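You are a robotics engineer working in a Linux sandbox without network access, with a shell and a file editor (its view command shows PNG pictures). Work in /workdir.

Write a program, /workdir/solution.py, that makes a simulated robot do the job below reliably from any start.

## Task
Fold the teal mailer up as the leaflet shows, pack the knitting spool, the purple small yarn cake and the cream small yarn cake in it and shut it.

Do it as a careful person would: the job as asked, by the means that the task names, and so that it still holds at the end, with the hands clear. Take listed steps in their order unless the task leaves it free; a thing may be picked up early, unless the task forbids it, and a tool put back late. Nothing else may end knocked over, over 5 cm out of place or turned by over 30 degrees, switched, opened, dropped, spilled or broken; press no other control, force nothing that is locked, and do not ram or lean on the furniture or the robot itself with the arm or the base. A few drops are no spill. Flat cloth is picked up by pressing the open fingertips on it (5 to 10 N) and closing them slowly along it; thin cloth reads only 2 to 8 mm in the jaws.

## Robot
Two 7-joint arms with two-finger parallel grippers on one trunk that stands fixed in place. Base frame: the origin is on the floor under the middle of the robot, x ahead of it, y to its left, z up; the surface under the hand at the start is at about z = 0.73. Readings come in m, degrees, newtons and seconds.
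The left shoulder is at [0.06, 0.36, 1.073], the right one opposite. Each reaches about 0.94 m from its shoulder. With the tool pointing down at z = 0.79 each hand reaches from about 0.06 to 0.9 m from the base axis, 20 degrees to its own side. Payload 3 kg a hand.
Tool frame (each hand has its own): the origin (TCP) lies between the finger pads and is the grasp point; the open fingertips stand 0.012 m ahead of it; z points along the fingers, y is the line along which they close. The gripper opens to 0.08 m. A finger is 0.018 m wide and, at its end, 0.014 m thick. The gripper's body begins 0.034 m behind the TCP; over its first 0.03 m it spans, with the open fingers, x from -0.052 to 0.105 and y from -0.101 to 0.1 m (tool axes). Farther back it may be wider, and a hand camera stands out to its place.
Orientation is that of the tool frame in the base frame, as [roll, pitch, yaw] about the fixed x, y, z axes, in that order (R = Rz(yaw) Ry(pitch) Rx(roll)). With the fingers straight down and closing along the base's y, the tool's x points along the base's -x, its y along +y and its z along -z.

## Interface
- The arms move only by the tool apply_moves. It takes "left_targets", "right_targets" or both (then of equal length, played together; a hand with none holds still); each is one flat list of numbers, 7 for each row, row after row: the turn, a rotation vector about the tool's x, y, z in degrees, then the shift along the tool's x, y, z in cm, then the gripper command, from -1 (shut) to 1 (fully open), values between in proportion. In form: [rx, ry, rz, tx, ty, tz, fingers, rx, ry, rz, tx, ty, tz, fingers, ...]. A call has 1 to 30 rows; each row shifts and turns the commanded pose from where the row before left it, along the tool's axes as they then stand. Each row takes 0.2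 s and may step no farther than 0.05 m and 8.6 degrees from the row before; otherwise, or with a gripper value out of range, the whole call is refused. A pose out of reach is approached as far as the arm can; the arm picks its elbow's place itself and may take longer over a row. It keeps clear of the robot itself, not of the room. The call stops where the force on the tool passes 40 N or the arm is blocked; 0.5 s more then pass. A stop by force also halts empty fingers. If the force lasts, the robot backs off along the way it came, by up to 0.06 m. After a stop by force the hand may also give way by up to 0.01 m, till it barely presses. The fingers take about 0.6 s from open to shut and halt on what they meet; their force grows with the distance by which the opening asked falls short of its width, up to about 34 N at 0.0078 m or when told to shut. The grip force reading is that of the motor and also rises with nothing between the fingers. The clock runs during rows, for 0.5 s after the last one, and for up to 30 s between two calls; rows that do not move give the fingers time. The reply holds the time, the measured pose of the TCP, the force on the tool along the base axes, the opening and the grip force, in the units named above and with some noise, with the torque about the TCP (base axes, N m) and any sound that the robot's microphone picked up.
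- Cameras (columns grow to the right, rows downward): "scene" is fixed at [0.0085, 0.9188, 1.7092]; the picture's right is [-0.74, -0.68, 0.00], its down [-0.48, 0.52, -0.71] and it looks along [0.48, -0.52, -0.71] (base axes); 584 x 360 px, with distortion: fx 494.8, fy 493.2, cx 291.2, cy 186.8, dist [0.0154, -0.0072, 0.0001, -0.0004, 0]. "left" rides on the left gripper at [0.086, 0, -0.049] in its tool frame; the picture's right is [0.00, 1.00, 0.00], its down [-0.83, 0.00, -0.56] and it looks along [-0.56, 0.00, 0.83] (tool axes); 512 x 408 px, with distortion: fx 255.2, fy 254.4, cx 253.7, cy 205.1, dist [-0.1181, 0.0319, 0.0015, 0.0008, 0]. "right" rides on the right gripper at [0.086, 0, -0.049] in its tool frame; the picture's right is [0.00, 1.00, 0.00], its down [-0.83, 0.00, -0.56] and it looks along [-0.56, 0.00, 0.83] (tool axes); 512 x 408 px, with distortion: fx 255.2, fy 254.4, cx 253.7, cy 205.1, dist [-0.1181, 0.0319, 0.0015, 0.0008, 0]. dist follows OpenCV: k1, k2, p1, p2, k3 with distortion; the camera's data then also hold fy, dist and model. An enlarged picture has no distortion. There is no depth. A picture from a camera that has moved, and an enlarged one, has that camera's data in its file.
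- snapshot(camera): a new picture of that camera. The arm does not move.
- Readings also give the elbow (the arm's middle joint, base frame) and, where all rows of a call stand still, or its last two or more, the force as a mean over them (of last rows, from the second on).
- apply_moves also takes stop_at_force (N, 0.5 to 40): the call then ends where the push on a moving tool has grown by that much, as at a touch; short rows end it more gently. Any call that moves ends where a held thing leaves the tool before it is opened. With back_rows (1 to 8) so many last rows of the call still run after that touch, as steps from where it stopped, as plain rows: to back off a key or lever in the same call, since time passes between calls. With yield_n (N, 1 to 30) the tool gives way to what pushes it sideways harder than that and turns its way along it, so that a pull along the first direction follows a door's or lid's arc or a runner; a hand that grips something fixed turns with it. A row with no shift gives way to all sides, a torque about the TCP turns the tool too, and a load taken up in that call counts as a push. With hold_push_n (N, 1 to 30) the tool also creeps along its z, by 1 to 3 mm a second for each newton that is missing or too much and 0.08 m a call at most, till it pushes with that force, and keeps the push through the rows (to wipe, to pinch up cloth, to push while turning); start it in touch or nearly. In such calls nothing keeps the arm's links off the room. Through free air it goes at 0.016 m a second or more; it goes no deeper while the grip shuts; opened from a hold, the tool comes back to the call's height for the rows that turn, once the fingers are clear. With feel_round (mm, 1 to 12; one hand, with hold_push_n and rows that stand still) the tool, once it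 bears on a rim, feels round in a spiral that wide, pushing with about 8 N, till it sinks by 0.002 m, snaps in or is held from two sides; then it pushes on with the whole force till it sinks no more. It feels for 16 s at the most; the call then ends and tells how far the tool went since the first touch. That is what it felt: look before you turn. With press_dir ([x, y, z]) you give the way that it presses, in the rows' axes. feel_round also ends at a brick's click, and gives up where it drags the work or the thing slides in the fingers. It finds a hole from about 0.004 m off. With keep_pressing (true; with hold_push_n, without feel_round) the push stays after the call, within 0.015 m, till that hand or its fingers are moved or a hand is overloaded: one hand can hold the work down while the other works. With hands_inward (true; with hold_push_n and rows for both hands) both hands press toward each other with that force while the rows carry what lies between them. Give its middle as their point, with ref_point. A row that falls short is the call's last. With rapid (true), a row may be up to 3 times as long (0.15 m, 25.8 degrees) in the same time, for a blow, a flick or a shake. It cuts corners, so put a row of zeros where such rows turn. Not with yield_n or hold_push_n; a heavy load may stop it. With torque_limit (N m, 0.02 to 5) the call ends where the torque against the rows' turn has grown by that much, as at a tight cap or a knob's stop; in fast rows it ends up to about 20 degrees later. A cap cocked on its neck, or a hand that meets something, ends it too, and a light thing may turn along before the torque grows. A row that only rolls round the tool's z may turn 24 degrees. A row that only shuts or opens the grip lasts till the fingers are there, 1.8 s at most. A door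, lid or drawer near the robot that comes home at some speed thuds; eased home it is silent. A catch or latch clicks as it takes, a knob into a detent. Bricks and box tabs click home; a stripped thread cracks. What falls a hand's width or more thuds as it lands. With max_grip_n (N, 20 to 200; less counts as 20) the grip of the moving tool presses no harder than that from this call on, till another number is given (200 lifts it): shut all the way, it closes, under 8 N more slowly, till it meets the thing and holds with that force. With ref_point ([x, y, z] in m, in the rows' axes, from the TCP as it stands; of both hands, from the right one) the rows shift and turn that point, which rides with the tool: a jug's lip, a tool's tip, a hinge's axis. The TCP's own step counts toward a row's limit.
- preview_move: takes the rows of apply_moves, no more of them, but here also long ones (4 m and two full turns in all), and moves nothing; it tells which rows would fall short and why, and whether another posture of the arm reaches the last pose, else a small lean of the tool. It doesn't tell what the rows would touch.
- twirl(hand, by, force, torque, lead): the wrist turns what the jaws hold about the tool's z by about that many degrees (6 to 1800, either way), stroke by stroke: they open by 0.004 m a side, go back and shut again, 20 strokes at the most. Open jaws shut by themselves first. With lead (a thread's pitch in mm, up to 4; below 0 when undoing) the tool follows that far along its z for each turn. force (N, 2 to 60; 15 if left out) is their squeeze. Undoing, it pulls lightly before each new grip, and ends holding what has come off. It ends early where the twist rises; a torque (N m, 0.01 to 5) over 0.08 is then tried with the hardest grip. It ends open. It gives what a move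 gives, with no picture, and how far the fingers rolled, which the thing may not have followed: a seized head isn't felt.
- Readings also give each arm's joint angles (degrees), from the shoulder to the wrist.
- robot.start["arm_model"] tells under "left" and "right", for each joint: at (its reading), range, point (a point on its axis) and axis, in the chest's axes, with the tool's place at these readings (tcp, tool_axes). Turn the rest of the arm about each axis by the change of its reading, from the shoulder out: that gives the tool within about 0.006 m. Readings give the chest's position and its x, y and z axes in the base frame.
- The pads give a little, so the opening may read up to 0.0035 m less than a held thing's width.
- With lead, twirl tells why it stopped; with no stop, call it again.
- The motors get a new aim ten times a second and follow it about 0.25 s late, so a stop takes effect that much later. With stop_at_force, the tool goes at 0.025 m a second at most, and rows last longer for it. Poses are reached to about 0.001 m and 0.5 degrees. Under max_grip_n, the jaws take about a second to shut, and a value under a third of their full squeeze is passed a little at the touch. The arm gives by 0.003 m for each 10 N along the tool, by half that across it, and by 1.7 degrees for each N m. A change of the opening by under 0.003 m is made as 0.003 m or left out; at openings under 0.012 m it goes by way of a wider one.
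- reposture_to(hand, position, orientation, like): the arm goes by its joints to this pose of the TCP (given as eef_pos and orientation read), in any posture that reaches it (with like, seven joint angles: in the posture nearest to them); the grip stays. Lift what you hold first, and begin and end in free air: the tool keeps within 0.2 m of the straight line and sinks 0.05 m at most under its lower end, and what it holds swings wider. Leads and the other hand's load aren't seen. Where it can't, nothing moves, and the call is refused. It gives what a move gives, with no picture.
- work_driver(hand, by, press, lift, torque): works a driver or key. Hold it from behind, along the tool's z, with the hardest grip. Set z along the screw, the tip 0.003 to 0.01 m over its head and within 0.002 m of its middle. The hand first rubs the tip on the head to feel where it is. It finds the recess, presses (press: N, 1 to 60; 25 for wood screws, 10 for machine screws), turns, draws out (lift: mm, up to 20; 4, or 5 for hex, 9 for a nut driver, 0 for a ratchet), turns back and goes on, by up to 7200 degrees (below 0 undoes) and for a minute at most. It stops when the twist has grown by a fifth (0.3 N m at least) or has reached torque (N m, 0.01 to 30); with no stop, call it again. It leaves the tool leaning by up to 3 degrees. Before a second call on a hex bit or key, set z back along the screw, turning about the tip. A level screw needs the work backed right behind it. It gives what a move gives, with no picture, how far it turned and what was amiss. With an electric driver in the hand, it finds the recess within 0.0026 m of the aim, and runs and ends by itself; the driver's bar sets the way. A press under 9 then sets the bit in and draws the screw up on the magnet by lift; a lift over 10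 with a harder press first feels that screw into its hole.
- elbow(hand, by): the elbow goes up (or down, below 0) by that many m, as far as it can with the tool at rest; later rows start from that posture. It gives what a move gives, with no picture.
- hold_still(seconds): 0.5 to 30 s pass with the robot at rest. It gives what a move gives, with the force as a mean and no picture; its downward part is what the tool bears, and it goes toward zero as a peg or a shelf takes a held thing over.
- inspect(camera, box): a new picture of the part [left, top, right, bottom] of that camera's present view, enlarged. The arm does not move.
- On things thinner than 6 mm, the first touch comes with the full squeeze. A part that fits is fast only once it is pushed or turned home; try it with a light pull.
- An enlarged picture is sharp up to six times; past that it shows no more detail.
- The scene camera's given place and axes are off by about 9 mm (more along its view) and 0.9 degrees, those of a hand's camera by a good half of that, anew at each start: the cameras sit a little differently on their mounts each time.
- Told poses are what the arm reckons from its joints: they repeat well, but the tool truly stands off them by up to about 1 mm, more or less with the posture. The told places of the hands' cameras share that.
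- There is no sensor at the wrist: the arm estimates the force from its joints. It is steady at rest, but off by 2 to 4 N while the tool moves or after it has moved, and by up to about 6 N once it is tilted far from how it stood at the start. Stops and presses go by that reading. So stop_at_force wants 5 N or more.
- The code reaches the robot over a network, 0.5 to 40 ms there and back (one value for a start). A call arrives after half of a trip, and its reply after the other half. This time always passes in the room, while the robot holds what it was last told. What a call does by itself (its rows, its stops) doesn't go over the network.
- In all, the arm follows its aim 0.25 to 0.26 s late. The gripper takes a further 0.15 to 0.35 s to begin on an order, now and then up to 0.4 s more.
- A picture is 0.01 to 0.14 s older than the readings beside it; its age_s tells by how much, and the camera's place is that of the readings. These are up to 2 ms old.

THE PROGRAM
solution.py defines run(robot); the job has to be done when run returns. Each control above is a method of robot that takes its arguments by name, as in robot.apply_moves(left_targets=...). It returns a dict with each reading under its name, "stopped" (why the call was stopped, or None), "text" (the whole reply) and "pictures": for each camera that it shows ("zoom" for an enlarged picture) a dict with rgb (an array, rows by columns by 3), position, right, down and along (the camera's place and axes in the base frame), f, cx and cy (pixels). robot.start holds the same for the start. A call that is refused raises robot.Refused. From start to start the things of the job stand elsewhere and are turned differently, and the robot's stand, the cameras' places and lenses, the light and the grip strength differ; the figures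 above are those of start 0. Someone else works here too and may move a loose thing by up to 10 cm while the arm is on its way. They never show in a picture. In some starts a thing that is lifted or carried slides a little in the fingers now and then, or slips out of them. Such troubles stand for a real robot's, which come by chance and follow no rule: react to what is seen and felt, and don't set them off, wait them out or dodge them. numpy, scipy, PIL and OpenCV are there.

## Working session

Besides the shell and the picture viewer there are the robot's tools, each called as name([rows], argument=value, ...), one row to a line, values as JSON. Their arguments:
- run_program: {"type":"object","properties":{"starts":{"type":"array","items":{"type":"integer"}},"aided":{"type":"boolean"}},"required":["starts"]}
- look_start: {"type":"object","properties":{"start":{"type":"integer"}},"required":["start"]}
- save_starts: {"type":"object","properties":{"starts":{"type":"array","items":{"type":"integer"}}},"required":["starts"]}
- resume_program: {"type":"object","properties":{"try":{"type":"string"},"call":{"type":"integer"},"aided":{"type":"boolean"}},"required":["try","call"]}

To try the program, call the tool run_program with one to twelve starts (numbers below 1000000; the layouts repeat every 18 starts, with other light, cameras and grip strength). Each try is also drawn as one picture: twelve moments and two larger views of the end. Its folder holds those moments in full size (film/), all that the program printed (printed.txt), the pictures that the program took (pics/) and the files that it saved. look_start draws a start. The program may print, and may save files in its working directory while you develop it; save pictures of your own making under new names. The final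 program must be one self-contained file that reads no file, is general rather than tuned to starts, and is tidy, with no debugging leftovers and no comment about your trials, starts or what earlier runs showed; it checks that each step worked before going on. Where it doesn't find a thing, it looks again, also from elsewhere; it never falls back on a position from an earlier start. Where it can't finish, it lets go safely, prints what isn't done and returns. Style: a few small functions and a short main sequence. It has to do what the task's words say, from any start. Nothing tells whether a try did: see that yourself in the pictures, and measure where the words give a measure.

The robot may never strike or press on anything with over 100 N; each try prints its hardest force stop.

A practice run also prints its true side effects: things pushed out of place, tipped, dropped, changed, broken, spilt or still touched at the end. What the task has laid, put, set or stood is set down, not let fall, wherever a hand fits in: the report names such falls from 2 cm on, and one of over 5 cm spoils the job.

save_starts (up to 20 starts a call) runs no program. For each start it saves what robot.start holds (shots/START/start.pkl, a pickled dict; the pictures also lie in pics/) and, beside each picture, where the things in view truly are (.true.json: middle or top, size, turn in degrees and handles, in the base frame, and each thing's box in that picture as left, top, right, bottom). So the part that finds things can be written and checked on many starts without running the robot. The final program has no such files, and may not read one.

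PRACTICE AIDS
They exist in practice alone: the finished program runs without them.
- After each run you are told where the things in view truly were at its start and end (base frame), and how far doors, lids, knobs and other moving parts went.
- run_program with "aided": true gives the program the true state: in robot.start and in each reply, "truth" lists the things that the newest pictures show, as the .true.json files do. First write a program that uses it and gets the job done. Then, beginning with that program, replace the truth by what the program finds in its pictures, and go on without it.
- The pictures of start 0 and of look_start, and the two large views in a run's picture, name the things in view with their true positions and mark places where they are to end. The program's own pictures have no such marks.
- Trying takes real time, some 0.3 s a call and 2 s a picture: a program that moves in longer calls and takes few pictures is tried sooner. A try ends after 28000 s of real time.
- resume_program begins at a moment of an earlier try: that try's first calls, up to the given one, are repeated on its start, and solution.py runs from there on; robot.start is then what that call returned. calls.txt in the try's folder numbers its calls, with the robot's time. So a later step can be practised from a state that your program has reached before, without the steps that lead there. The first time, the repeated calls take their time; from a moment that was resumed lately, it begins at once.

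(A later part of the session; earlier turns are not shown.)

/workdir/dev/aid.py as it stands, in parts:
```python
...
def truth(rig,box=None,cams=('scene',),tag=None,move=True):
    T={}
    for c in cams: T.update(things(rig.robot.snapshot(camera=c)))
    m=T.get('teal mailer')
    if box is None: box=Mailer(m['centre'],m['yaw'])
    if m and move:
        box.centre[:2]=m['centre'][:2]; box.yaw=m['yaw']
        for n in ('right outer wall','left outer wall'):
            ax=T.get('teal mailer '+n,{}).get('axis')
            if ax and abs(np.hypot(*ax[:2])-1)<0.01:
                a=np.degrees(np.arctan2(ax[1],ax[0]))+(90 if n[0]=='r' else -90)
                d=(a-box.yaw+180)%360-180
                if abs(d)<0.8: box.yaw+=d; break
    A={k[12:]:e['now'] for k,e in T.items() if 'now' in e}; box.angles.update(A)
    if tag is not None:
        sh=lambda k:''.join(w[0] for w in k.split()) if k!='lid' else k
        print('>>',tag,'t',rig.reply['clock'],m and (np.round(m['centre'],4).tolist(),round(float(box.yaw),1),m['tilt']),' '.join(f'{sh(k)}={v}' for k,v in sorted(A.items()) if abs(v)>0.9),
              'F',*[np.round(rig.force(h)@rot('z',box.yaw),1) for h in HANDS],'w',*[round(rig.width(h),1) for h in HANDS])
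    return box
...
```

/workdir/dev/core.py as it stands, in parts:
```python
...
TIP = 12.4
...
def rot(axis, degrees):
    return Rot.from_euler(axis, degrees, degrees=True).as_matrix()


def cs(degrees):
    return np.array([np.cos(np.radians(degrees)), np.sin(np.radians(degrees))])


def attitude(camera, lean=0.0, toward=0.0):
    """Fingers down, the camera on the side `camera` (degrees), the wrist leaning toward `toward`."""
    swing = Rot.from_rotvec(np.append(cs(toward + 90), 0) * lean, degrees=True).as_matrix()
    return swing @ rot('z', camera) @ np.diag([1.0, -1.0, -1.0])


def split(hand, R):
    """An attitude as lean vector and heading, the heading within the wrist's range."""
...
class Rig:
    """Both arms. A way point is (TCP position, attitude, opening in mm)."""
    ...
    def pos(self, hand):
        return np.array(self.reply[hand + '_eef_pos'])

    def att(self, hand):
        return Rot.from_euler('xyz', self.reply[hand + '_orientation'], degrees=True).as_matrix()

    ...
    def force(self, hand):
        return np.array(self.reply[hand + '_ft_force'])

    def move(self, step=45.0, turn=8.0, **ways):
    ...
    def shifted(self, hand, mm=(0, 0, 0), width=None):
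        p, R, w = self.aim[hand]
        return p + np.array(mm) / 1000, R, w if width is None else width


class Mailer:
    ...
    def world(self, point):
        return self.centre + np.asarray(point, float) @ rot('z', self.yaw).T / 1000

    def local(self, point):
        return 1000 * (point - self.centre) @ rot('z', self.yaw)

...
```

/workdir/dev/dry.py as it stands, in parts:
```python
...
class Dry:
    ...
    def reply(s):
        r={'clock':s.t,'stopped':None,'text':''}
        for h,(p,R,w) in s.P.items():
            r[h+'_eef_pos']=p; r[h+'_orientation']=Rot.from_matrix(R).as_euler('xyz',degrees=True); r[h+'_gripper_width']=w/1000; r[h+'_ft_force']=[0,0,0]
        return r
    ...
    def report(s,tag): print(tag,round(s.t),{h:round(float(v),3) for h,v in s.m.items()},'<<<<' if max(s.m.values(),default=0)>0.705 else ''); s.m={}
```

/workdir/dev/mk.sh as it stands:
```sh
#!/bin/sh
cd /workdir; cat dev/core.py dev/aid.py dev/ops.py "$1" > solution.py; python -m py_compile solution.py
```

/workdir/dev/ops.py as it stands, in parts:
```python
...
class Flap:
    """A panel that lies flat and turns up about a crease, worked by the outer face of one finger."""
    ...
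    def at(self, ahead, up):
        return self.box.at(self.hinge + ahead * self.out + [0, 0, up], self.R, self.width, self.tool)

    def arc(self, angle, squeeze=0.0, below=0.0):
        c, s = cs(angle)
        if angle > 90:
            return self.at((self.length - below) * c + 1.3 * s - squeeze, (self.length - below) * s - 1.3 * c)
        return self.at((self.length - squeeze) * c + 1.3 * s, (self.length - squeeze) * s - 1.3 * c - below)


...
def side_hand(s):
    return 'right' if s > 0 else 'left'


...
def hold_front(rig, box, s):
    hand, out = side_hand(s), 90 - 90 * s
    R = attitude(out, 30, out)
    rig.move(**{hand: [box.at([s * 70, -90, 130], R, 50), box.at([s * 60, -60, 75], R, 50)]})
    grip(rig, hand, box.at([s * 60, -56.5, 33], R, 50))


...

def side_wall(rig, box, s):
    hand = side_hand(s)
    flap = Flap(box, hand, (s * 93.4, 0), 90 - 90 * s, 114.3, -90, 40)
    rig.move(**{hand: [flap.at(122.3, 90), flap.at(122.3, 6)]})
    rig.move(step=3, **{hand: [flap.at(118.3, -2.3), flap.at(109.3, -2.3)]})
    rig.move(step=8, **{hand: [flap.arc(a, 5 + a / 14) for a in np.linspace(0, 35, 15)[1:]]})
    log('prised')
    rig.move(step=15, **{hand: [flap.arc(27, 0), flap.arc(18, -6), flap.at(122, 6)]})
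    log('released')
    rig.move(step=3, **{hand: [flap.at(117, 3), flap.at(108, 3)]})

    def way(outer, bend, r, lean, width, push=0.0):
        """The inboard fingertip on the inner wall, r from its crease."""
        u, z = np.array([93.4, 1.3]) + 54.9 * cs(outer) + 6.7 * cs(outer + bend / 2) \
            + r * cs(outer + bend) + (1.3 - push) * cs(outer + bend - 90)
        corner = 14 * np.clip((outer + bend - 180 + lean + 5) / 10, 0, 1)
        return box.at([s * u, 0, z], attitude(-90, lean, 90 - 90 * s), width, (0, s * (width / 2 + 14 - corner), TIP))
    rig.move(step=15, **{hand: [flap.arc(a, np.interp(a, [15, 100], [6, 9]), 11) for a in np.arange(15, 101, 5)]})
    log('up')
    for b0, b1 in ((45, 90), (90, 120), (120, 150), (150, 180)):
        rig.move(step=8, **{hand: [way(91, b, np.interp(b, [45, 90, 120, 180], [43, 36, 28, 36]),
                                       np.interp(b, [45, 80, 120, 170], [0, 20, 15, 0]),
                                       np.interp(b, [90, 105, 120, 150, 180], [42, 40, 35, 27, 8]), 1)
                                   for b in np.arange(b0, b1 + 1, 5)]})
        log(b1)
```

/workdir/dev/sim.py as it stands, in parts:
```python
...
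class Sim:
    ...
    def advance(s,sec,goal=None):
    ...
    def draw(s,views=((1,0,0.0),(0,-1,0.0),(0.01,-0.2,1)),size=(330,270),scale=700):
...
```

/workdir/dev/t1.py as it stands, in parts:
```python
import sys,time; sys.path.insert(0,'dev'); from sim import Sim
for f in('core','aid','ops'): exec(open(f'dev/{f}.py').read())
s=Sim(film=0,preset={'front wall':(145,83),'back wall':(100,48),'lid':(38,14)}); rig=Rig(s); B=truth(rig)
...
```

resume_program(try="runs/023_start0", call=77, aided=true)

```text
start 0: the program ran to its end; ended at 226 s after 66 calls; force stops 0; side effects: kit box front is still touched; picture: runs/029_start0/film.png
truly, at the start (base frame, m): teal mailer middle [0.548, 0.198, 0.731], turned -66.0 degrees; knitting spool middle [0.736, -0.217, 0.751], turned 124.0 degrees; teal mailer inside top [0.552, 0.2, 0.733], turned -66.0 degrees; small yarn cake middle [0.661, -0.253, 0.753], turned -56.0 degrees; small yarn cake middle [0.604, -0.321, 0.753], turned -16.0 degrees; wooden tray middle [0.668, -0.263, 0.737], turned 124.0 degrees; teal mailer back wall middle [0.625, 0.233, 0.731], turned to -0.0 degrees (shut 90.0, open 0.0); teal mailer lid middle [0.7, 0.266, 0.731], turned to -0.0 degrees (shut 90.0, open 0.0); teal mailer left back ear middle [0.577, 0.337, 0.731], turned to 0.0 degrees (shut 90.0, open 0.0); teal mailer left lid wing middle [0.66, 0.36, 0.731], turned to 0.0 degrees (shut 90.0, open 0.0); teal mailer left outer wall middle [0.499, 0.309, 0.731], turned to -0.0 degrees (shut 90.0, open 0.0); teal mailer right back ear middle [0.67, 0.127, 0.731], turned to 0.0 degrees (shut 90.0, open 0.0); teal mailer right lid wing middle [0.743, 0.173, 0.731], turned to 0.0 degrees (shut 90.0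, open 0.0); teal mailer left wall top middle [0.486, 0.337, 0.731], turned to 0.0 degrees (shut 90.0, open 0.0); teal mailer tuck flap middle [0.772, 0.298, 0.731], turned to -0.0 degrees (shut 90.0, open 0.0); teal mailer right outer wall middle [0.597, 0.088, 0.731], turned to -0.0 degrees (shut 90.0, open 0.0)
truly, at the end (base frame, m): teal mailer middle [0.464, 0.259, 0.731], turned -90.0 degrees; knitting spool middle [0.736, -0.217, 0.751], turned 124.0 degrees; teal mailer inside top [0.468, 0.259, 0.733], turned -90.0 degrees; teal mailer right front ear middle [0.433, 0.167, 0.758], turned to 84.5 degrees (shut 90.0, open 0.0); teal mailer front wall middle [0.408, 0.259, 0.759], turned to 89.8 degrees (shut 90.0, open 0.0); teal mailer left inner wall middle [0.463, 0.442, 0.732], turned to -0.0 degrees (shut 90.0, open 0.0); teal mailer right outer wall middle [0.465, 0.138, 0.732], turned to 0.1 degrees (shut 90.0, open 0.0); teal mailer left wall top middle [0.464, 0.411, 0.732], turned to 0.0 degrees (shut 90.0, open 0.0); teal mailer right back ear middle [0.502, 0.166, 0.762], turned to 80.3 degrees (shut 90.0, open 0.0); teal mailer left front ear middle [0.432, 0.352, 0.758], turned to 83.9 degrees (shut 90.0, open 0.0); teal mailer left outer wall middle [0.464, 0.38, 0.732], turned to 0.0 degrees (shut 90.0, open 0.0); teal mailer left back ear middle [0.501, 0.354, 0.762], turned to 80.8 degrees (shut 90.0, open 0.0); teal mailer right wall top middle [0.465, 0.108, 0.732], turned to -0.1 degrees (shut 90.0, open 0.0); teal mailer left lid wing middle [0.556, 0.362, 0.835], turned to 0.9 degrees (shut 90.0, open 0.0); teal mailer back wall middle [0.526, 0.26, 0.759], turned to 79.0 degrees (shut 90.0, open 0.0); teal mailer right inner wall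 middle [0.465, 0.077, 0.732], turned to 0.1 degrees (shut 90.0, open 0.0)
truly, parts that move: teal mailer back wall turns from 90 (shut) to 0 (open) degrees: -0 at the start, -0 to 142.8 on the way, 79 at the end; teal mailer lid turns from 90 (shut) to 0 (open) degrees: -0 at the start, -39 to 14.6 on the way, -16.5 at the end; teal mailer left back ear turns from 90 (shut) to 0 (open) degrees: 0 at the start, -15.3 to 146.1 on the way, 80.8 at the end; teal mailer left lid wing turns from 90 (shut) to 0 (open) degrees: 0 at the start, 0 to 0.9 on the way, 0.9 at the end; teal mailer left outer wall turns from 90 (shut) to 0 (open) degrees: -0 at the start, -0 to 0.1 on the way, 0 at the end; teal mailer right back ear turns from 90 (shut) to 0 (open) degrees: 0 at the start, -15.3 to 145.1 on the way, 80.3 at the end; teal mailer right lid wing turns from 90 (shut) to 0 (open) degrees: 0 at the start, 0 to 1.2 on the way, 1.2 at the end; teal mailer left wall top turns from 90 (shut) to 0 (open) degrees: 0 at the start, 0 to 0.1 on the way, 0 at the end
>> start t 113.8 ([0.519, 0.191, 0.731], -46.2, 0) bw=85.5 fw=82.8 lbe=-7.0 lid=14.6 rbe=-7.0 tf=1.4 F [-1.5 -0.3 -0.8] [ 1.5  0.7 -0.6] w 0.0 79.9
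>> over t 125.5 ([0.52, 0.192, 0.731], -46.2, 0) bw=141.0 fw=82.8 lbe=-9.4 lid=14.5 rbe=-9.4 F [-4.4  4.9  6.3] [ 0.1 -3.5 16.7] w 0.0 79.9
>> lid over t 138.3 ([0.519, 0.19, 0.731], -46.2, 0) bw=139.3 fw=82.8 lbe=-10.7 lid=-39.0 rbe=-10.7 tf=-1.6 F [-2.4  4.3  7.7] [ 0.8 -2.2 -0.9] w 0.0 0.0
>> end t 146.3 ([0.507, 0.18, 0.732], -46.2, 0) bw=81.2 fw=82.7 lbe=-7.3 lid=-16.1 rbe=-7.3 tf=-1.4 F [-1.2  1.  -0.2] [1.3 0.9 0.6] w 0.0 79.7
>> held t 157.7 ([0.507, 0.181, 0.732], -46.2, 0) bw=78.3 fw=89.7 lbe=-7.3 lid=-16.3 rbe=-7.3 F [-0.8  0.3 10.3] [1.5 1.  0.6] w 2.9 79.7
>> carried t 162.0 ([0.464, 0.26, 0.732], -90.0, 0) bw=76.5 fw=90.0 lbe=-7.3 lid=-16.7 rbe=-7.3 F [ 0.9 -1.8  9.1] [-0.6  1.9  0.9] w 2.9 79.7
>> ear over t 174.2 ([0.464, 0.261, 0.731], -90.0, 0) bw=82.6 fw=90.0 lbe=-7.3 rbe=144.7 rlw=1.2 F [-2.4 -2.1  9.7] [ 0.4 -1.5 -0.1] w 2.9 79.7
>> ear released t 177.0 ([0.464, 0.261, 0.732], -90.0, 0) bw=79.3 fw=90.0 lbe=-7.3 rbe=80.4 rlw=1.2 F [-2.5 -1.8  9.5] [-0.3  0.3 -0.4] w 2.9 79.7
>> ear over t 185.0 ([0.465, 0.261, 0.732], -90.0, 0) bw=79.3 fw=89.7 lbe=-7.3 rbe=80.4 rfe=151.7 rlw=1.2 F [-2.3 -1.6  9.9] [-0.6  1.  -0.4] w 2.9 79.7
>> ear released t 187.9 ([0.465, 0.261, 0.732], -90.0, 0) bw=79.3 fw=89.8 lbe=-7.3 rbe=80.4 rfe=84.6 rlw=1.2 F [-2.6 -1.3 10.1] [-0.7  0.3 -0.6] w 2.9 79.7
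>> swap t 195.8 ([0.465, 0.26, 0.731], -90.0, 0) fw=83.1 lbe=-7.3 rbe=80.4 rfe=84.6 rlw=1.2 F [-1.8 -1.1 -1.3] [-0.6  1.  -0.4] w 79.9 79.7
>> held t 201.3 ([0.464, 0.259, 0.731], -90.0, 0) bw=76.9 fw=89.9 lid=-16.6 rbe=80.4 rfe=84.6 rlw=1.2 F [-2.4 -0.2 -0.8] [3.2 0.5 7.6] w 79.9 2.9
>> ear over t 211.1 ([0.465, 0.259, 0.732], -90.0, 0) bw=81.8 fw=89.8 lbe=144.9 rbe=80.3 rfe=84.5 F [-2.1 -1.2  1.5] [1.3 0.4 7.9] w 79.8 2.9
>> ear released t 213.9 ([0.464, 0.259, 0.732], -90.0, 0) bw=79.1 fw=89.8 lbe=80.8 rbe=80.3 rfe=84.5 F [ 0.2  0.6 -0.4] [0.6 1.5 6.8] w 79.9 2.9
>> ear over t 223.5 ([0.464, 0.259, 0.732], -90.0, 0) bw=79.1 fw=89.8 lbe=80.8 lfe=150.7 rbe=80.3 rfe=84.5 F [-1.1  0.8 -0.3] [1.4 0.1 7.2] w 79.9 2.9
>> ear released t 226.4 ([0.464, 0.259, 0.732], -90.0, 0) bw=79.0 fw=89.9 lbe=80.8 lfe=83.9 rbe=80.3 rfe=84.5 F [-3.4  0.4 -0.6] [0.1 1.4 5.3] w 79.9 2.9
>> ears t 226.4 ([0.464, 0.259, 0.732], -90.0, 0) bw=79.0 fw=89.8 lbe=80.8 lfe=83.9 rbe=80.3 rfe=84.5 F [-3.4  0.4 -0.6] [0.1 1.4 5.3] w 79.9 2.9
```

```bash
cd /workdir; tail -4 runs/029_start0/calls.txt; grep -n " 19[5-9]\.\| 20[01]\.\| 14[56]\." runs/029_start0/calls.txt; ls runs/029_start0/film; python -c "
from PIL import Image; print(Image.open('runs/029_start0/film.png').size, Image.open(__import__('glob').glob('runs/029_start0/film/11*')[0]).size)"
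```

```text
140 223.5 s snapshot
141 226.4 s apply_moves
142 226.4 s snapshot
143 226.5 s snapshot
94:94 146.3 s apply_moves
95:95 146.3 s snapshot
124:124 195.8 s apply_moves
125:125 195.8 s snapshot
126:126 197.6 s apply_moves
127:127 198.3 s apply_moves
128:128 200.4 s apply_moves
129:129 201.3 s apply_moves
130:130 201.3 s snapshot
00_113s.png
01_122s.png
02_133s.png
03_146s.png
04_155s.png
05_162s.png
06_177s.png
07_188s.png
08_201s.png
09_214s.png
10_226s.png
11_226s.png
(1280, 1000) (640, 400)
```

View /workdir/runs/029_start0/film.png

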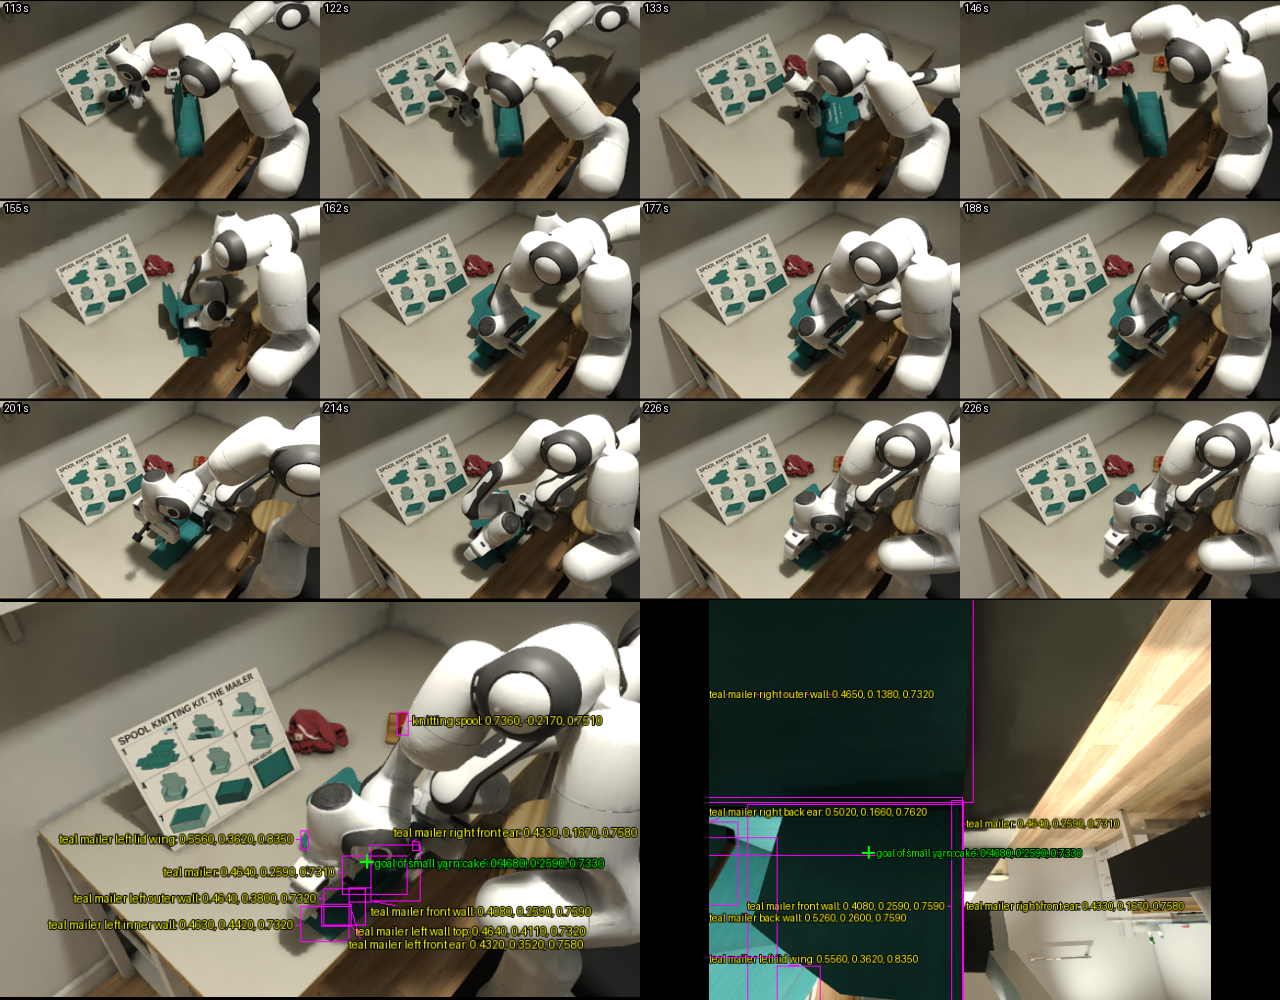

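```bash
cd /workdir; cat > dev/t2.py <<'E'
import sys,time; sys.path.insert(0,'dev'); from sim import Sim
for f in('core','aid','ops'): exec(open(f'dev/{f}.py').read())
s=Sim(film=0,preset={'front wall':(145,83),'back wall':(143,80),'back ear':(146,80),'front ear':(151,84)})
i=s.names.index('lid'); s.rest[i]=-16; s.peak[i]=39; s.d.qpos[s.q[i]]=np.radians(-16); s.advance(0.5); s.start=s.reply()
rig=Rig(s); B=truth(rig)
s.views=((0,-1,0.0),)
def log(t): s.report(t); s.frames.append(s.draw(scale=1100,size=(330,230)))
rig.move(left=B.at([-250,0,200],attitude(180),80))
hold_front(rig,B,-1); log('held')
side_wall(rig,B,1)
F=s.frames; F+= [F[-1]*0]*(-len(F)%4); cv2.imwrite('v/a.png',np.vstack([np.hstack(F[i:i+4]) for i in range(0,len(F),4)]))
E
time python dev/t2.py
```

```text
[held] t=7 front=90 back=77 lid=-17 Rfront ear=84 Rback ear=80 Lfront ear=84 Lback ear=80 [549.8, 180.0, 731.3, -45.1, 0.0]
      front|Ltip a:36.2 front|Ltip b:36.9 hands 1000 
[prised] t=15 front=90 back=76 lid=-17 Rfront ear=84 Rback ear=80 Router=18 Rwall top=17 Rinner=14 Lfront ear=84 Lback ear=80 [549.0, 180.8, 731.3, -44.9, 0.0]
      front|Ltip a:34.5 front|Ltip b:35.1 Rtip a|table:4.6 Rtip b|table:2.3 Rinner|Rtip a:8.9 hands 1000 
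[released] t=17 front=90 back=76 lid=-17 Rfront ear=84 Rback ear=80 Lfront ear=84 Lback ear=80 [549.0, 180.7, 731.3, -45.0, 0.0]
      front|Ltip a:33.8 front|Ltip b:34.7 Rinner|Rtip a:2.9 hands 1000 
[up] t=23 front=90 back=76 lid=-17 Rfront ear=83 Rback ear=80 Rwall top=10 Lfront ear=83 Lback ear=80 [548.6, 181.1, 731.3, -45.0, 0.0]
      front|Ltip a:35.5 front|Ltip b:36.4 Rinner|Rtip a:8.4 hands 1000 
[90] t=26 front=90 back=76 lid=-17 Rfront ear=83 Rback ear=80 Rwall top=10 Lfront ear=83 Lback ear=80 [548.7, 181.0, 731.3, -45.0, 0.0]
      front|Ltip a:35.9 front|Ltip b:37.5 hands 52 left box | right body
[120] t=28 front=91 back=76 lid=-17 Rfront ear=80 Rback ear=80 Rwall top=10 Lfront ear=83 Lback ear=80 [548.7, 180.9, 731.3, -44.9, 0.0]
      front|Ltip a:38.9 front|Ltip b:36.3 Rfront ear|Rtip b:7.2 hands 47 left box | right body
[150] t=30 front=92 back=76 lid=-17 Rfront ear=80 Rback ear=80 Rwall top=10 Lfront ear=83 Lback ear=80 [548.2, 180.5, 731.3, -44.8, 0.1]
      front|Ltip a:39.6 front|Ltip b:38.9 Rfront ear|Rtip b:23.3 Rfront ear|Router:2.5 Lfront ear|Louter:1.2 hands 35 left box | right body
[180] t=32 front=91 back=78 lid=-17 Rfront ear=81 Rback ear=77 Router=2 Rwall top=10 Lfront ear=83 Lback ear=80 [548.0, 180.3, 731.2, -44.9, 0.0]
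      front|Ltip a:41.3 front|Ltip b:40.3 Rfront ear|Router:4.2 Rfront ear|Rtip b:32.3 Lfront ear|Louter:1.8 Rback ear|Rtip b:16.9 hands 34 left box | right body
real	0m6.191s
user	0m6.019s
sys	0m0.119s
```

```bash
cd /workdir; python - <<'E'
s=open('dev/ops.py').read()
a=s.index('def side_wall')
s=s[:a]+'''def rolled(box, way, s, angle, lift):
    """The holder's way point with the mailer's side s tipped up about the opposite crease."""
    p, R, w = way
    spin = rot('z', box.yaw) @ rot('y', -s * angle) @ rot('z', -box.yaw)
    pivot = box.world([-s * 93.4, 0, 0])
    return pivot + spin @ (p - pivot) + [0, 0, lift / 1000], spin @ R, w


def raise_side(rig, box, s):
    hand, holder = side_hand(s), side_hand(-s)
    flap, held = Flap(box, hand, (s * 93.4, 0), 90 - 90 * s, 114.3, -90, 40), rig.aim[holder]
    rig.move(**{hand: flap.at(130, 90), holder: rolled(box, held, s, 4, 4)})
    rig.move(**{hand: flap.at(124, 5)})
    log('tipped')
    rig.move(step=3, **{hand: [flap.at(118, 3), flap.at(110, 3)]})
    log('touch')
    rig.move(step=2, turn=1, **{hand: flap.arc(10, 5, 17), holder: held})
    log('down')
    rig.move(step=15, **{hand: [flap.arc(a, np.interp(a, [10, 60], [5, 8]), 15) for a in np.arange(15, 96, 5)]})
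    log('up')


def roll_over(rig, box, s):
    hand = side_hand(s)

    def way(bend, r, lean, backing):
        """The inboard fingertip on the inner wall, r from its crease; the other finger backs the outer wall."""
        slope = 91 + bend
        clear = 14 * max(0, cs(slope + lean)[1])
        u, z = np.array([92.4, 56.2]) + 6.7 * cs(91 + bend / 2) + r * cs(slope) + (0.3 + clear) * cs(slope - 90)
        width = 40 if backing is None else (94.7 + backing - u) / cs(lean)[0]
        return box.at([s * u, 0, z], attitude(-90, lean, 90 - 90 * s), width, (0, s * width / 2, TIP))
    keys = np.array([(15, 38, 0, 0), (45, 34, 8, 0), (70, 28, 16, 0), (90, 24, 22, 8), (110, 24, 22, 2), (130, 28, 18, 0), (155, 34, 8, 0), (178, 38, 0, 0)])
    for k0, k1 in zip(keys, keys[1:]):
        rig.move(step=8, **{hand: [way(b, r, l, g if b > 90 else None) for b, r, l, g in np.linspace(k0, k1, 5)]})
        log(k1[0])
    rig.move(**{hand: [rig.shifted(hand, width=0)] * 4})
    log('squeezed')
    rig.move(**{hand: [rig.shifted(hand, width=24)] * 4})
    log('opened')
'''
open('dev/ops.py','w').write(s)
s=open('dev/t2.py').read().replace('side_wall(rig,B,1)','raise_side(rig,B,1); roll_over(rig,B,1)')
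open('dev/t2.py','w').write(s)
E
python dev/t2.py | sed 's/Lfront ear=8. Lback ear=8. //; s/front|Ltip a:[0-9.]* front|Ltip b:[0-9.]*//; s/lid=-1. //'
```

```text
[held] t=7 front=90 back=77 Rfront ear=84 Rback ear=80 [549.8, 180.0, 731.3, -45.1, 0.0]
       hands 1000 
[tipped] t=11 front=89 back=76 Rfront ear=84 Rback ear=80 [548.8, 181.0, 734.1, -45.1, 1.5]
       hands 1000 
[touch] t=12 front=89 back=76 Rfront ear=84 Rback ear=80 [547.8, 181.9, 732.7, -45.0, 0.9]
       Rinner|Rtip a:2.2 hands 1000 
[down] t=14 front=90 back=76 Rfront ear=84 Rback ear=80 [547.4, 182.2, 731.3, -44.9, 0.0]
       Rinner|Rtip a:7.3 hands 1000 
[up] t=18 front=90 back=76 Rfront ear=84 Rback ear=80 Rwall top=12 Rinner=2 [548.0, 181.7, 731.3, -44.9, 0.0]
       Rinner|Rtip a:8.2 hands 1000 
[45] t=19 front=90 back=76 Rfront ear=84 Rback ear=80 Rwall top=11 Rinner=2 [548.1, 181.6, 731.3, -44.9, 0.0]
       hands 1000 
[70] t=21 front=90 back=76 Rfront ear=83 Rback ear=80 Rwall top=11 Rinner=2 [548.2, 181.5, 731.3, -44.9, 0.0]
       hands 1000 
[90] t=22 front=90 back=75 Rfront ear=83 Rback ear=80 Rwall top=11 Rinner=2 [548.3, 181.4, 731.3, -45.0, 0.0]
       hands 1000 
[110] t=24 front=90 back=75 Rfront ear=83 Rback ear=80 Rwall top=11 Rinner=2 [548.4, 181.3, 731.3, -44.9, 0.0]
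       hands 1000 
[130] t=25 front=90 back=75 Rfront ear=83 Rback ear=80 Rwall top=11 Rinner=2 [548.5, 181.2, 731.3, -45.0, 0.0]
       Rfront ear|Rtip b:0.1 hands 50 left box | right body
[155] t=27 front=90 back=75 Rfront ear=86 Rback ear=80 Rwall top=11 Rinner=2 [548.5, 181.1, 731.3, -45.0, 0.0]
       Rfront ear|Rtip b:0.2 hands 38 left box | right body
[178] t=28 front=90 back=76 Rfront ear=87 Rback ear=79 Rwall top=11 Rinner=2 [548.6, 181.1, 731.3, -44.9, 0.0]
       Rfront ear|Rtip b:0.2 Rback ear|Rtip b:0.6 hands 33 left box | right body
[squeezed] t=30 front=90 back=76 Rfront ear=90 Rback ear=84 Rwall top=11 Rinner=2 [548.9, 181.1, 731.3, -44.8, 0.0]
       Rback ear|Rtip b:2.2 Rfront ear|Rtip b:38.3 Rfront ear|Rtip a:38.8 hands 33 left box | right body
[opened] t=31 front=90 back=76 Rfront ear=89 Rback ear=81 Rwall top=11 Rinner=2 [548.8, 180.9, 731.3, -45.0, 0.0]
       Rfront ear|Rtip a:35.2 Rfront ear|Rtip b:32.4 Rback ear|Rtip b:2.0 hands 33 left box | right body
```

View /workdir/v/a.png

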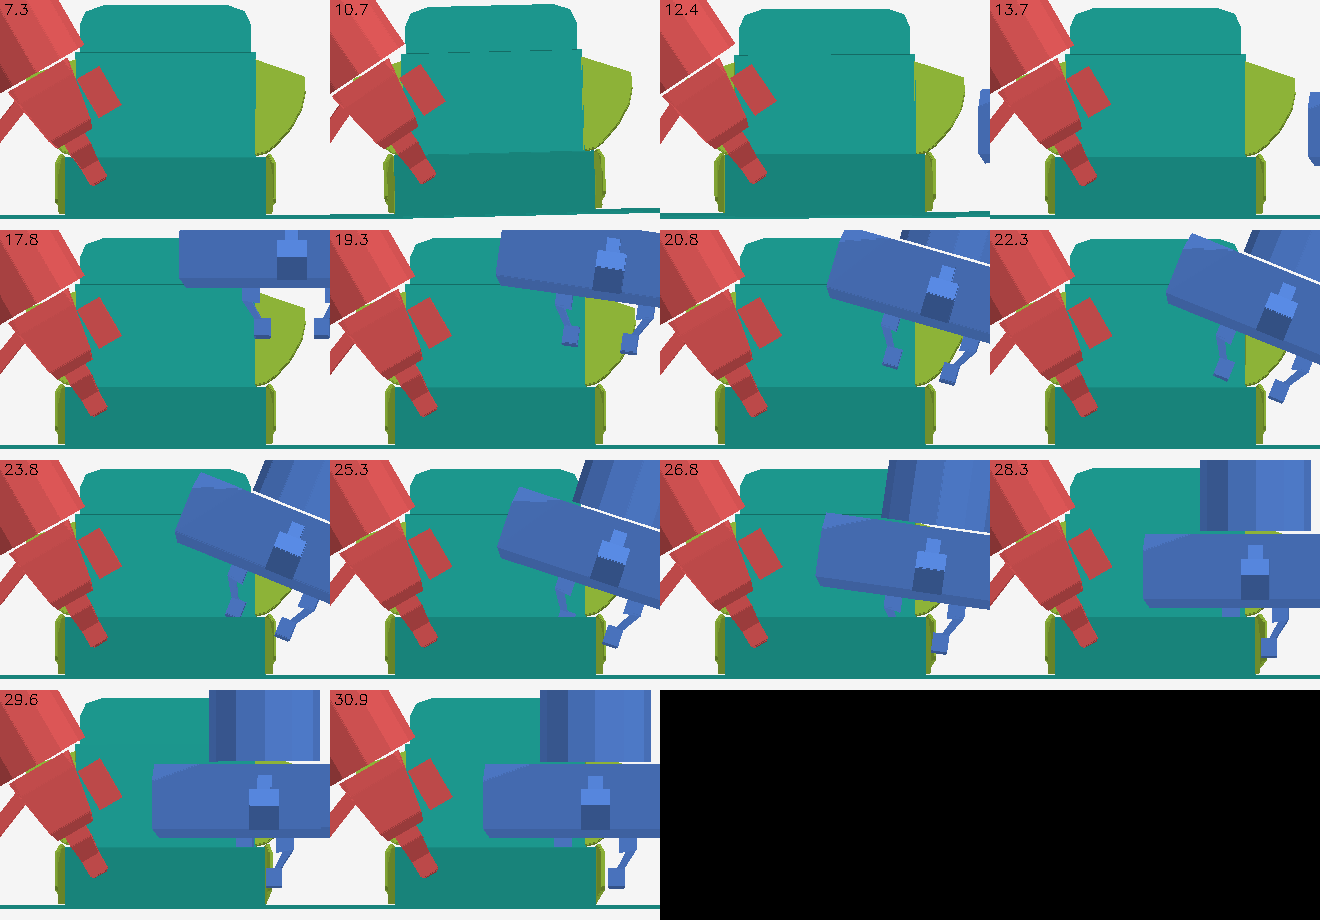

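```bash
cd /workdir; cat > dev/r1.py <<'E'
def run(robot):
    global log
    rig=Rig(robot); B=box=truth(rig,tag='start')
    def log(tag,move=False):
        truth(rig,B,cams=('scene','left'),tag=tag,move=move)
    rig.aim['right']=rig.shifted('right',width=0)
    rig.move(left=rig.shifted('left',(0,0,40)))
    raise_side(rig,B,-1); roll_over(rig,B,-1)
E
python - <<'E'
s=open('dev/aid.py').read()
s=s.replace("        print('>>'","        A={k:v for k,v in A.items() if abs(v-SEEN.get(k,0))>0.9}; SEEN.update(A)\n        print('>>'").replace(" if abs(v)>0.9),","),")
s=s.replace("np.round(m['centre'],4).tolist(),round(float(box.yaw),1)","np.round(m['centre'],4).tolist(),round(float(box.yaw if move else m['yaw']),1)")
open('dev/aid.py','w').write('SEEN={}\n'+s)
E
dev/mk.sh dev/r1.py
```

```text
(no output)
```

resume_program(try="runs/029_start0", call=141, aided=true)

```text
start 0: the program ran to its end; ended at 253 s after 42 calls; force stops 0; side effects: kit box front is still touched; kit box left inner is still touched; picture: runs/030_start0/film.png
truly, at the start (base frame, m): teal mailer middle [0.548, 0.198, 0.731], turned -66.0 degrees; knitting spool middle [0.736, -0.217, 0.751], turned 124.0 degrees; teal mailer inside top [0.552, 0.2, 0.733], turned -66.0 degrees; small yarn cake middle [0.661, -0.253, 0.753], turned -56.0 degrees; small yarn cake middle [0.604, -0.321, 0.753], turned -16.0 degrees; wooden tray middle [0.668, -0.263, 0.737], turned 124.0 degrees; teal mailer back wall middle [0.625, 0.233, 0.731], turned to -0.0 degrees (shut 90.0, open 0.0); teal mailer lid middle [0.7, 0.266, 0.731], turned to -0.0 degrees (shut 90.0, open 0.0); teal mailer left back ear middle [0.577, 0.337, 0.731], turned to 0.0 degrees (shut 90.0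, open 0.0); teal mailer left lid wing middle [0.66, 0.36, 0.731], turned to 0.0 degrees (shut 90.0, open 0.0); teal mailer left outer wall middle [0.499, 0.309, 0.731], turned to -0.0 degrees (shut 90.0, open 0.0); teal mailer right back ear middle [0.67, 0.127, 0.731], turned to 0.0 degrees (shut 90.0, open 0.0); teal mailer right lid wing middle [0.743, 0.173, 0.731], turned to 0.0 degrees (shut 90.0, open 0.0); teal mailer left wall top middle [0.486, 0.337, 0.731], turned to 0.0 degrees (shut 90.0, open 0.0); teal mailer tuck flap middle [0.772, 0.298, 0.731], turned to -0.0 degrees (shut 90.0, open 0.0); teal mailer right outer wall middle [0.597, 0.088, 0.731], turned to -0.0 degrees (shut 90.0, open 0.0)
truly, at the end (base frame, m): teal mailer middle [0.464, 0.259, 0.731], turned -90.0 degrees; knitting spool middle [0.736, -0.217, 0.751], turned 124.0 degrees; teal mailer inside top [0.468, 0.259, 0.733], turned -90.0 degrees; teal mailer left outer wall middle [0.463, 0.352, 0.759], turned to 89.3 degrees (shut 90.0, open 0.0); teal mailer left inner wall middle [0.463, 0.341, 0.764], turned to 107.6 degrees (shut 90.0, open 0.0); teal mailer left wall top middle [0.463, 0.35, 0.788], turned to 59.2 degrees (shut 90.0, open 0.0); teal mailer left front ear middle [0.432, 0.349, 0.758], turned to 89.5 degrees (shut 90.0, open 0.0); teal mailer right front ear middle [0.433, 0.166, 0.758], turned to 84.5 degrees (shut 90.0, open 0.0); teal mailer front wall middle [0.407, 0.258, 0.759], turned to 89.9 degrees (shut 90.0, open 0.0); teal mailer right outer wall middle [0.465, 0.138, 0.732], turned to 0.9 degrees (shut 90.0, open 0.0); teal mailer right back ear middle [0.501, 0.165, 0.761], turned to 80.3 degrees (shut 90.0, open 0.0); teal mailer back wall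 middle [0.524, 0.259, 0.759], turned to 81.8 degrees (shut 90.0, open 0.0); teal mailer right wall top middle [0.465, 0.107, 0.732], turned to 0.0 degrees (shut 90.0, open 0.0); teal mailer left lid wing middle [0.551, 0.361, 0.837], turned to 0.8 degrees (shut 90.0, open 0.0); teal mailer lid middle [0.551, 0.259, 0.836], turned to -16.5 degrees (shut 90.0, open 0.0); teal mailer tuck flap middle [0.585, 0.26, 0.907], turned to -1.4 degrees (shut 90.0, open 0.0)
truly, parts that move: teal mailer back wall turns from 90 (shut) to 0 (open) degrees: -0 at the start, -0 to 142.8 on the way, 81.8 at the end; teal mailer lid turns from 90 (shut) to 0 (open) degrees: -0 at the start, -39 to 14.6 on the way, -16.5 at the end; teal mailer left back ear turns from 90 (shut) to 0 (open) degrees: 0 at the start, -15.3 to 146.1 on the way, 89.4 at the end; teal mailer left lid wing turns from 90 (shut) to 0 (open) degrees: 0 at the start, 0 to 0.9 on the way, 0.8 at the end; teal mailer left outer wall turns from 90 (shut) to 0 (open) degrees: -0 at the start, -0 to 90.5 on the way, 89.3 at the end; teal mailer right back ear turns from 90 (shut) to 0 (open) degrees: 0 at the start, -15.3 to 145.1 on the way, 80.3 at the end; teal mailer right lid wing turns from 90 (shut) to 0 (open) degrees: 0 at the start, 0 to 1.2 on the way, 1.1 at the end; teal mailer left wall top turns from 90 (shut) to 0 (open) degrees: 0 at the start, 0 to 76.6 on the way, 59.2 at the end
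>> start t 226.4 ([0.464, 0.259, 0.732], -90.0, 0) bw=79.0 fw=89.9 lbe=80.8 lfe=83.9 rbe=80.3 rfe=84.5 F [-3.4  0.4 -0.6] [0.1 1.4 5.3] w 79.9 2.9
>> tipped t 229.9 ([0.464, 0.259, 0.738], -90.0, 4) lid=-16.5 rlw=1.1 row=3.7 F [-2.5  1.1  0.2] [ 1.   0.9 -1.8] w 39.8 2.9
>> touch t 231.7 ([0.464, 0.256, 0.737], -90.0, 3)  F [-5.1  0.9  1.1] [ 5.4  0.2 -1.8] w 39.1 2.9
>> down t 233.0 ([0.464, 0.256, 0.731], -90.0, 0) liw=3.7 low=5.1 lwt=4.1 row=1.0 F [-8.1  0.6 -0.1] [ 9.  -1.   9.9] w 38.9 2.9
>> up t 237.2 ([0.465, 0.258, 0.731], -90.0, 0) bw=77.6 lbe=89.3 lfe=89.5 liw=5.1 low=89.1 lwt=16.9 F [-2.5  0.6 -1.2] [4.8 0.5 9.3] w 39.6 2.9
>> 45 t 238.8 ([0.465, 0.258, 0.732], -90.0, 0) lbe=91.7 liw=12.6 low=90.5 lwt=31.8 F [-3.9 -1.   2.7] [3.7 1.1 8.7] w 39.5 2.9
>> 70 t 240.4 ([0.465, 0.258, 0.731], -90.0, 0) lbe=90.3 low=88.2 lwt=57.7 F [-0.9  0.2  2.4] [2.9 2.1 7.1] w 39.9 2.9
>> 90 t 242.0 ([0.465, 0.258, 0.731], -90.0, 0) lbe=87.8 liw=14.1 low=83.7 lwt=76.6 F [-1.3  0.3  3.2] [2.7 1.1 7.6] w 39.9 2.9
>> 110 t 244.1 ([0.464, 0.258, 0.731], -90.0, 0) liw=40.4 low=84.9 lwt=69.0 F [-1.1 -1.7  6. ] [2.8 1.8 6.8] w 35.6 2.9
>> 130 t 245.7 ([0.464, 0.258, 0.731], -90.0, 0) bw=78.8 lbe=88.9 liw=65.0 low=87.3 lwt=66.0 F [-1.  -2.3  5.2] [1.5 1.7 6.6] w 31.4 2.9
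>> 155 t 247.2 ([0.464, 0.258, 0.731], -90.0, 0) liw=94.2 low=88.5 lwt=60.9 F [ 1.1 -0.   6.8] [1.1 1.4 7.2] w 23.8 2.9
>> 178 t 248.8 ([0.464, 0.258, 0.731], -90.0, 0) bw=80.0 lbe=90.1 liw=113.7 low=89.9 F [ 1.7 -1.7 14.9] [0.9 1.7 6.9] w 11.5 2.9
>> squeezed t 250.6 ([0.464, 0.258, 0.731], -90.0, 0) bw=81.4 liw=118.0 F [ 2.8  0.2 12.1] [1.7 1.2 7.9] w 9.0 2.9
>> opened t 253.2 ([0.464, 0.259, 0.732], -90.0, 0) liw=107.6 lwt=59.2 F [ 0.5 -0.3  1.1] [2.1 0.7 8.4] w 24.1 2.9
```

```bash
cd /workdir; tail -12 runs/030_start0/calls.txt; cat >> dev/aid.py <<'E'
def listen(rig):
    inner=rig.robot.apply_moves
    class Tap:
        def __init__(s,r): s.r=r
        def __getattr__(s,k): return getattr(s.r,k)
        def apply_moves(s,**k):
            r=inner(**k)
            for line in r['text'].split('\n'):
                if any(w in line.lower() for w in('sound','click','thud','heard','micro')): print('   ~~',r['clock'],line[:160])
            return r
    rig.robot=Tap(rig.robot)
E
cat > dev/r1.py <<'E'
def run(robot):
    global log
    rig=Rig(robot); listen(rig); B=box=truth(rig,tag='start')
    def log(tag,move=False):
        truth(rig,B,cams=('scene','left'),tag=tag,move=move); print('      tip',B.local(rig.pos('left')+rig.att('left')[:,2]*0.0124), round(rig.reply['left_grasp_force'],1))
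    rig.aim['right']=rig.shifted('right',width=0)
    log('now')
    rig.move(left=[rig.shifted('left',width=10)]*4); log('10')
    for k in range(7):
        rig.move(step=3,left=rig.shifted('left',(0,0,-3 if k<2 else -2))); log(k)
        if rig.force('left')[2]>28: break
    print(rig.reply['text'])
    rig.move(step=3,left=rig.shifted('left',(0,0,10))); log('up')
    rig.move(left=[rig.shifted('left',width=30)]*4); log('30')
    rig.move(left=rig.shifted('left',(0,0,100))); log('off')
E
dev/mk.sh dev/r1.py
```

```text
172 247.2 s apply_moves
173 247.3 s snapshot
174 247.3 s snapshot
175 248.8 s apply_moves
176 248.8 s snapshot
177 248.9 s snapshot
178 250.6 s apply_moves
179 250.6 s snapshot
180 250.7 s snapshot
181 253.2 s apply_moves
182 253.3 s snapshot
183 253.3 s snapshot
```

resume_program(try="runs/030_start0", call=175, aided=true)

```text
start 0: the program crashed; ended at 252 s after 7 calls; force stops 0; side effects: kit box front is still touched; kit box left side is still touched; kit box left inner is still touched; picture: runs/031_start0/film.png
truly, at the start (base frame, m): teal mailer middle [0.548, 0.198, 0.731], turned -66.0 degrees; knitting spool middle [0.736, -0.217, 0.751], turned 124.0 degrees; teal mailer inside top [0.552, 0.2, 0.733], turned -66.0 degrees; small yarn cake middle [0.661, -0.253, 0.753], turned -56.0 degrees; small yarn cake middle [0.604, -0.321, 0.753], turned -16.0 degrees; wooden tray middle [0.668, -0.263, 0.737], turned 124.0 degrees; teal mailer back wall middle [0.625, 0.233, 0.731], turned to -0.0 degrees (shut 90.0, open 0.0); teal mailer lid middle [0.7, 0.266, 0.731], turned to -0.0 degrees (shut 90.0, open 0.0); teal mailer left back ear middle [0.577, 0.337, 0.731], turned to 0.0 degrees (shut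 90.0, open 0.0); teal mailer left lid wing middle [0.66, 0.36, 0.731], turned to 0.0 degrees (shut 90.0, open 0.0); teal mailer left outer wall middle [0.499, 0.309, 0.731], turned to -0.0 degrees (shut 90.0, open 0.0); teal mailer right back ear middle [0.67, 0.127, 0.731], turned to 0.0 degrees (shut 90.0, open 0.0); teal mailer right lid wing middle [0.743, 0.173, 0.731], turned to 0.0 degrees (shut 90.0, open 0.0); teal mailer left wall top middle [0.486, 0.337, 0.731], turned to 0.0 degrees (shut 90.0, open 0.0); teal mailer tuck flap middle [0.772, 0.298, 0.731], turned to -0.0 degrees (shut 90.0, open 0.0); teal mailer right outer wall middle [0.597, 0.088, 0.731], turned to -0.0 degrees (shut 90.0, open 0.0)
truly, at the end (base frame, m): teal mailer middle [0.464, 0.259, 0.732], turned -90.0 degrees; knitting spool middle [0.736, -0.217, 0.751], turned 124.0 degrees; teal mailer inside top [0.468, 0.259, 0.733], turned -90.0 degrees; teal mailer left outer wall middle [0.463, 0.352, 0.759], turned to 90.3 degrees (shut 90.0, open 0.0); teal mailer left inner wall middle [0.463, 0.346, 0.763], turned to 116.9 degrees (shut 90.0, open 0.0); teal mailer left wall top middle [0.463, 0.349, 0.788], turned to 62.8 degrees (shut 90.0, open 0.0); teal mailer left front ear middle [0.432, 0.349, 0.758], turned to 89.8 degrees (shut 90.0, open 0.0); teal mailer right front ear middle [0.432, 0.166, 0.758], turned to 84.5 degrees (shut 90.0, open 0.0); teal mailer front wall middle [0.407, 0.259, 0.759], turned to 89.8 degrees (shut 90.0, open 0.0); teal mailer right outer wall middle [0.464, 0.138, 0.732], turned to 0.9 degrees (shut 90.0, open 0.0); teal mailer right back ear middle [0.5, 0.165, 0.761], turned to 80.3 degrees (shut 90.0, open 0.0); teal mailer back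 wall middle [0.524, 0.259, 0.759], turned to 81.8 degrees (shut 90.0, open 0.0); teal mailer right wall top middle [0.465, 0.107, 0.732], turned to 0.0 degrees (shut 90.0, open 0.0); teal mailer left lid wing middle [0.551, 0.361, 0.837], turned to 0.8 degrees (shut 90.0, open 0.0); teal mailer lid middle [0.551, 0.259, 0.836], turned to -16.5 degrees (shut 90.0, open 0.0); teal mailer tuck flap middle [0.585, 0.259, 0.907], turned to -1.4 degrees (shut 90.0, open 0.0)
truly, parts that move: teal mailer back wall turns from 90 (shut) to 0 (open) degrees: -0 at the start, -0 to 81.8 on the way, 81.8 at the end; teal mailer lid turns from 90 (shut) to 0 (open) degrees: -0 at the start, -16.5 to -0 on the way, -16.5 at the end; teal mailer left back ear turns from 90 (shut) to 0 (open) degrees: 0 at the start, 0 to 91.7 on the way, 90.1 at the end; teal mailer left lid wing turns from 90 (shut) to 0 (open) degrees: 0 at the start, 0 to 0.9 on the way, 0.8 at the end; teal mailer left outer wall turns from 90 (shut) to 0 (open) degrees: -0 at the start, -0 to 90.5 on the way, 90.3 at the end; teal mailer right back ear turns from 90 (shut) to 0 (open) degrees: 0 at the start, 0 to 80.3 on the way, 80.3 at the end; teal mailer right lid wing turns from 90 (shut) to 0 (open) degrees: 0 at the start, 0 to 1.1 on the way, 1.1 at the end; teal mailer left wall top turns from 90 (shut) to 0 (open) degrees: 0 at the start, 0 to 76.6 on the way, 62.8 at the end
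>> start t 248.8 ([0.464, 0.258, 0.731], -90.0, 0) bw=80.0 fw=89.8 lbe=90.1 lfe=89.6 liw=113.7 low=89.9 lwt=61.4 lid=-16.5 rbe=80.3 rfe=84.5 tf=-1.4 F [ 1.7 -1.7 14.9] [0.9 1.7 6.9] w 11.5 2.9
>> now t 248.8 ([0.464, 0.258, 0.731], -90.0, 0)  F [ 1.7 -1.7 14.9] [0.9 1.7 6.9] w 11.5 2.9
      tip [-89.5  -0.2  23.5] 11.7
>> 10 t 250.7 ([0.464, 0.259, 0.731], -90.0, 0) bw=81.1 lwt=63.3 F [ 2.7 -0.1  7.2] [1.6 2.2 6.9] w 10.8 2.9
      tip [-90.2   0.2  20.9] 5.4
Traceback (most recent call last):
  File "solution.py", line 391, in run
    rig.move(step=3,left=rig.shifted('left',(0,0,-3 if k<2 else -2))); log(k)
    ~~~~~~~~^^^^^^^^^^^^^^^^^^^^^^^^^^^^^^^^^^^^^^^^^^^^^^^^^^^^^^^^^
  File "solution.py", line 84, in move
    raise Trouble(self.reply['stopped'] or short[0])
<run_path>.Trouble: stopped in row 1 (left hand): the held thing left the tool; the commanded pose is now the measured one
```

```bash
cd /workdir; cat >> dev/aid.py <<'E'
def insist(rig,**k):
    for _ in range(4):
        try: return rig.move(**k)
        except Trouble as e:
            print('   !!',str(e)[:90])
            if 'left the tool' not in str(e): raise
E
sed -i "s/rig.move(step=3,left=/insist(rig,step=3,left=/" dev/r1.py; dev/mk.sh dev/r1.py
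```

```text
(no output)
```

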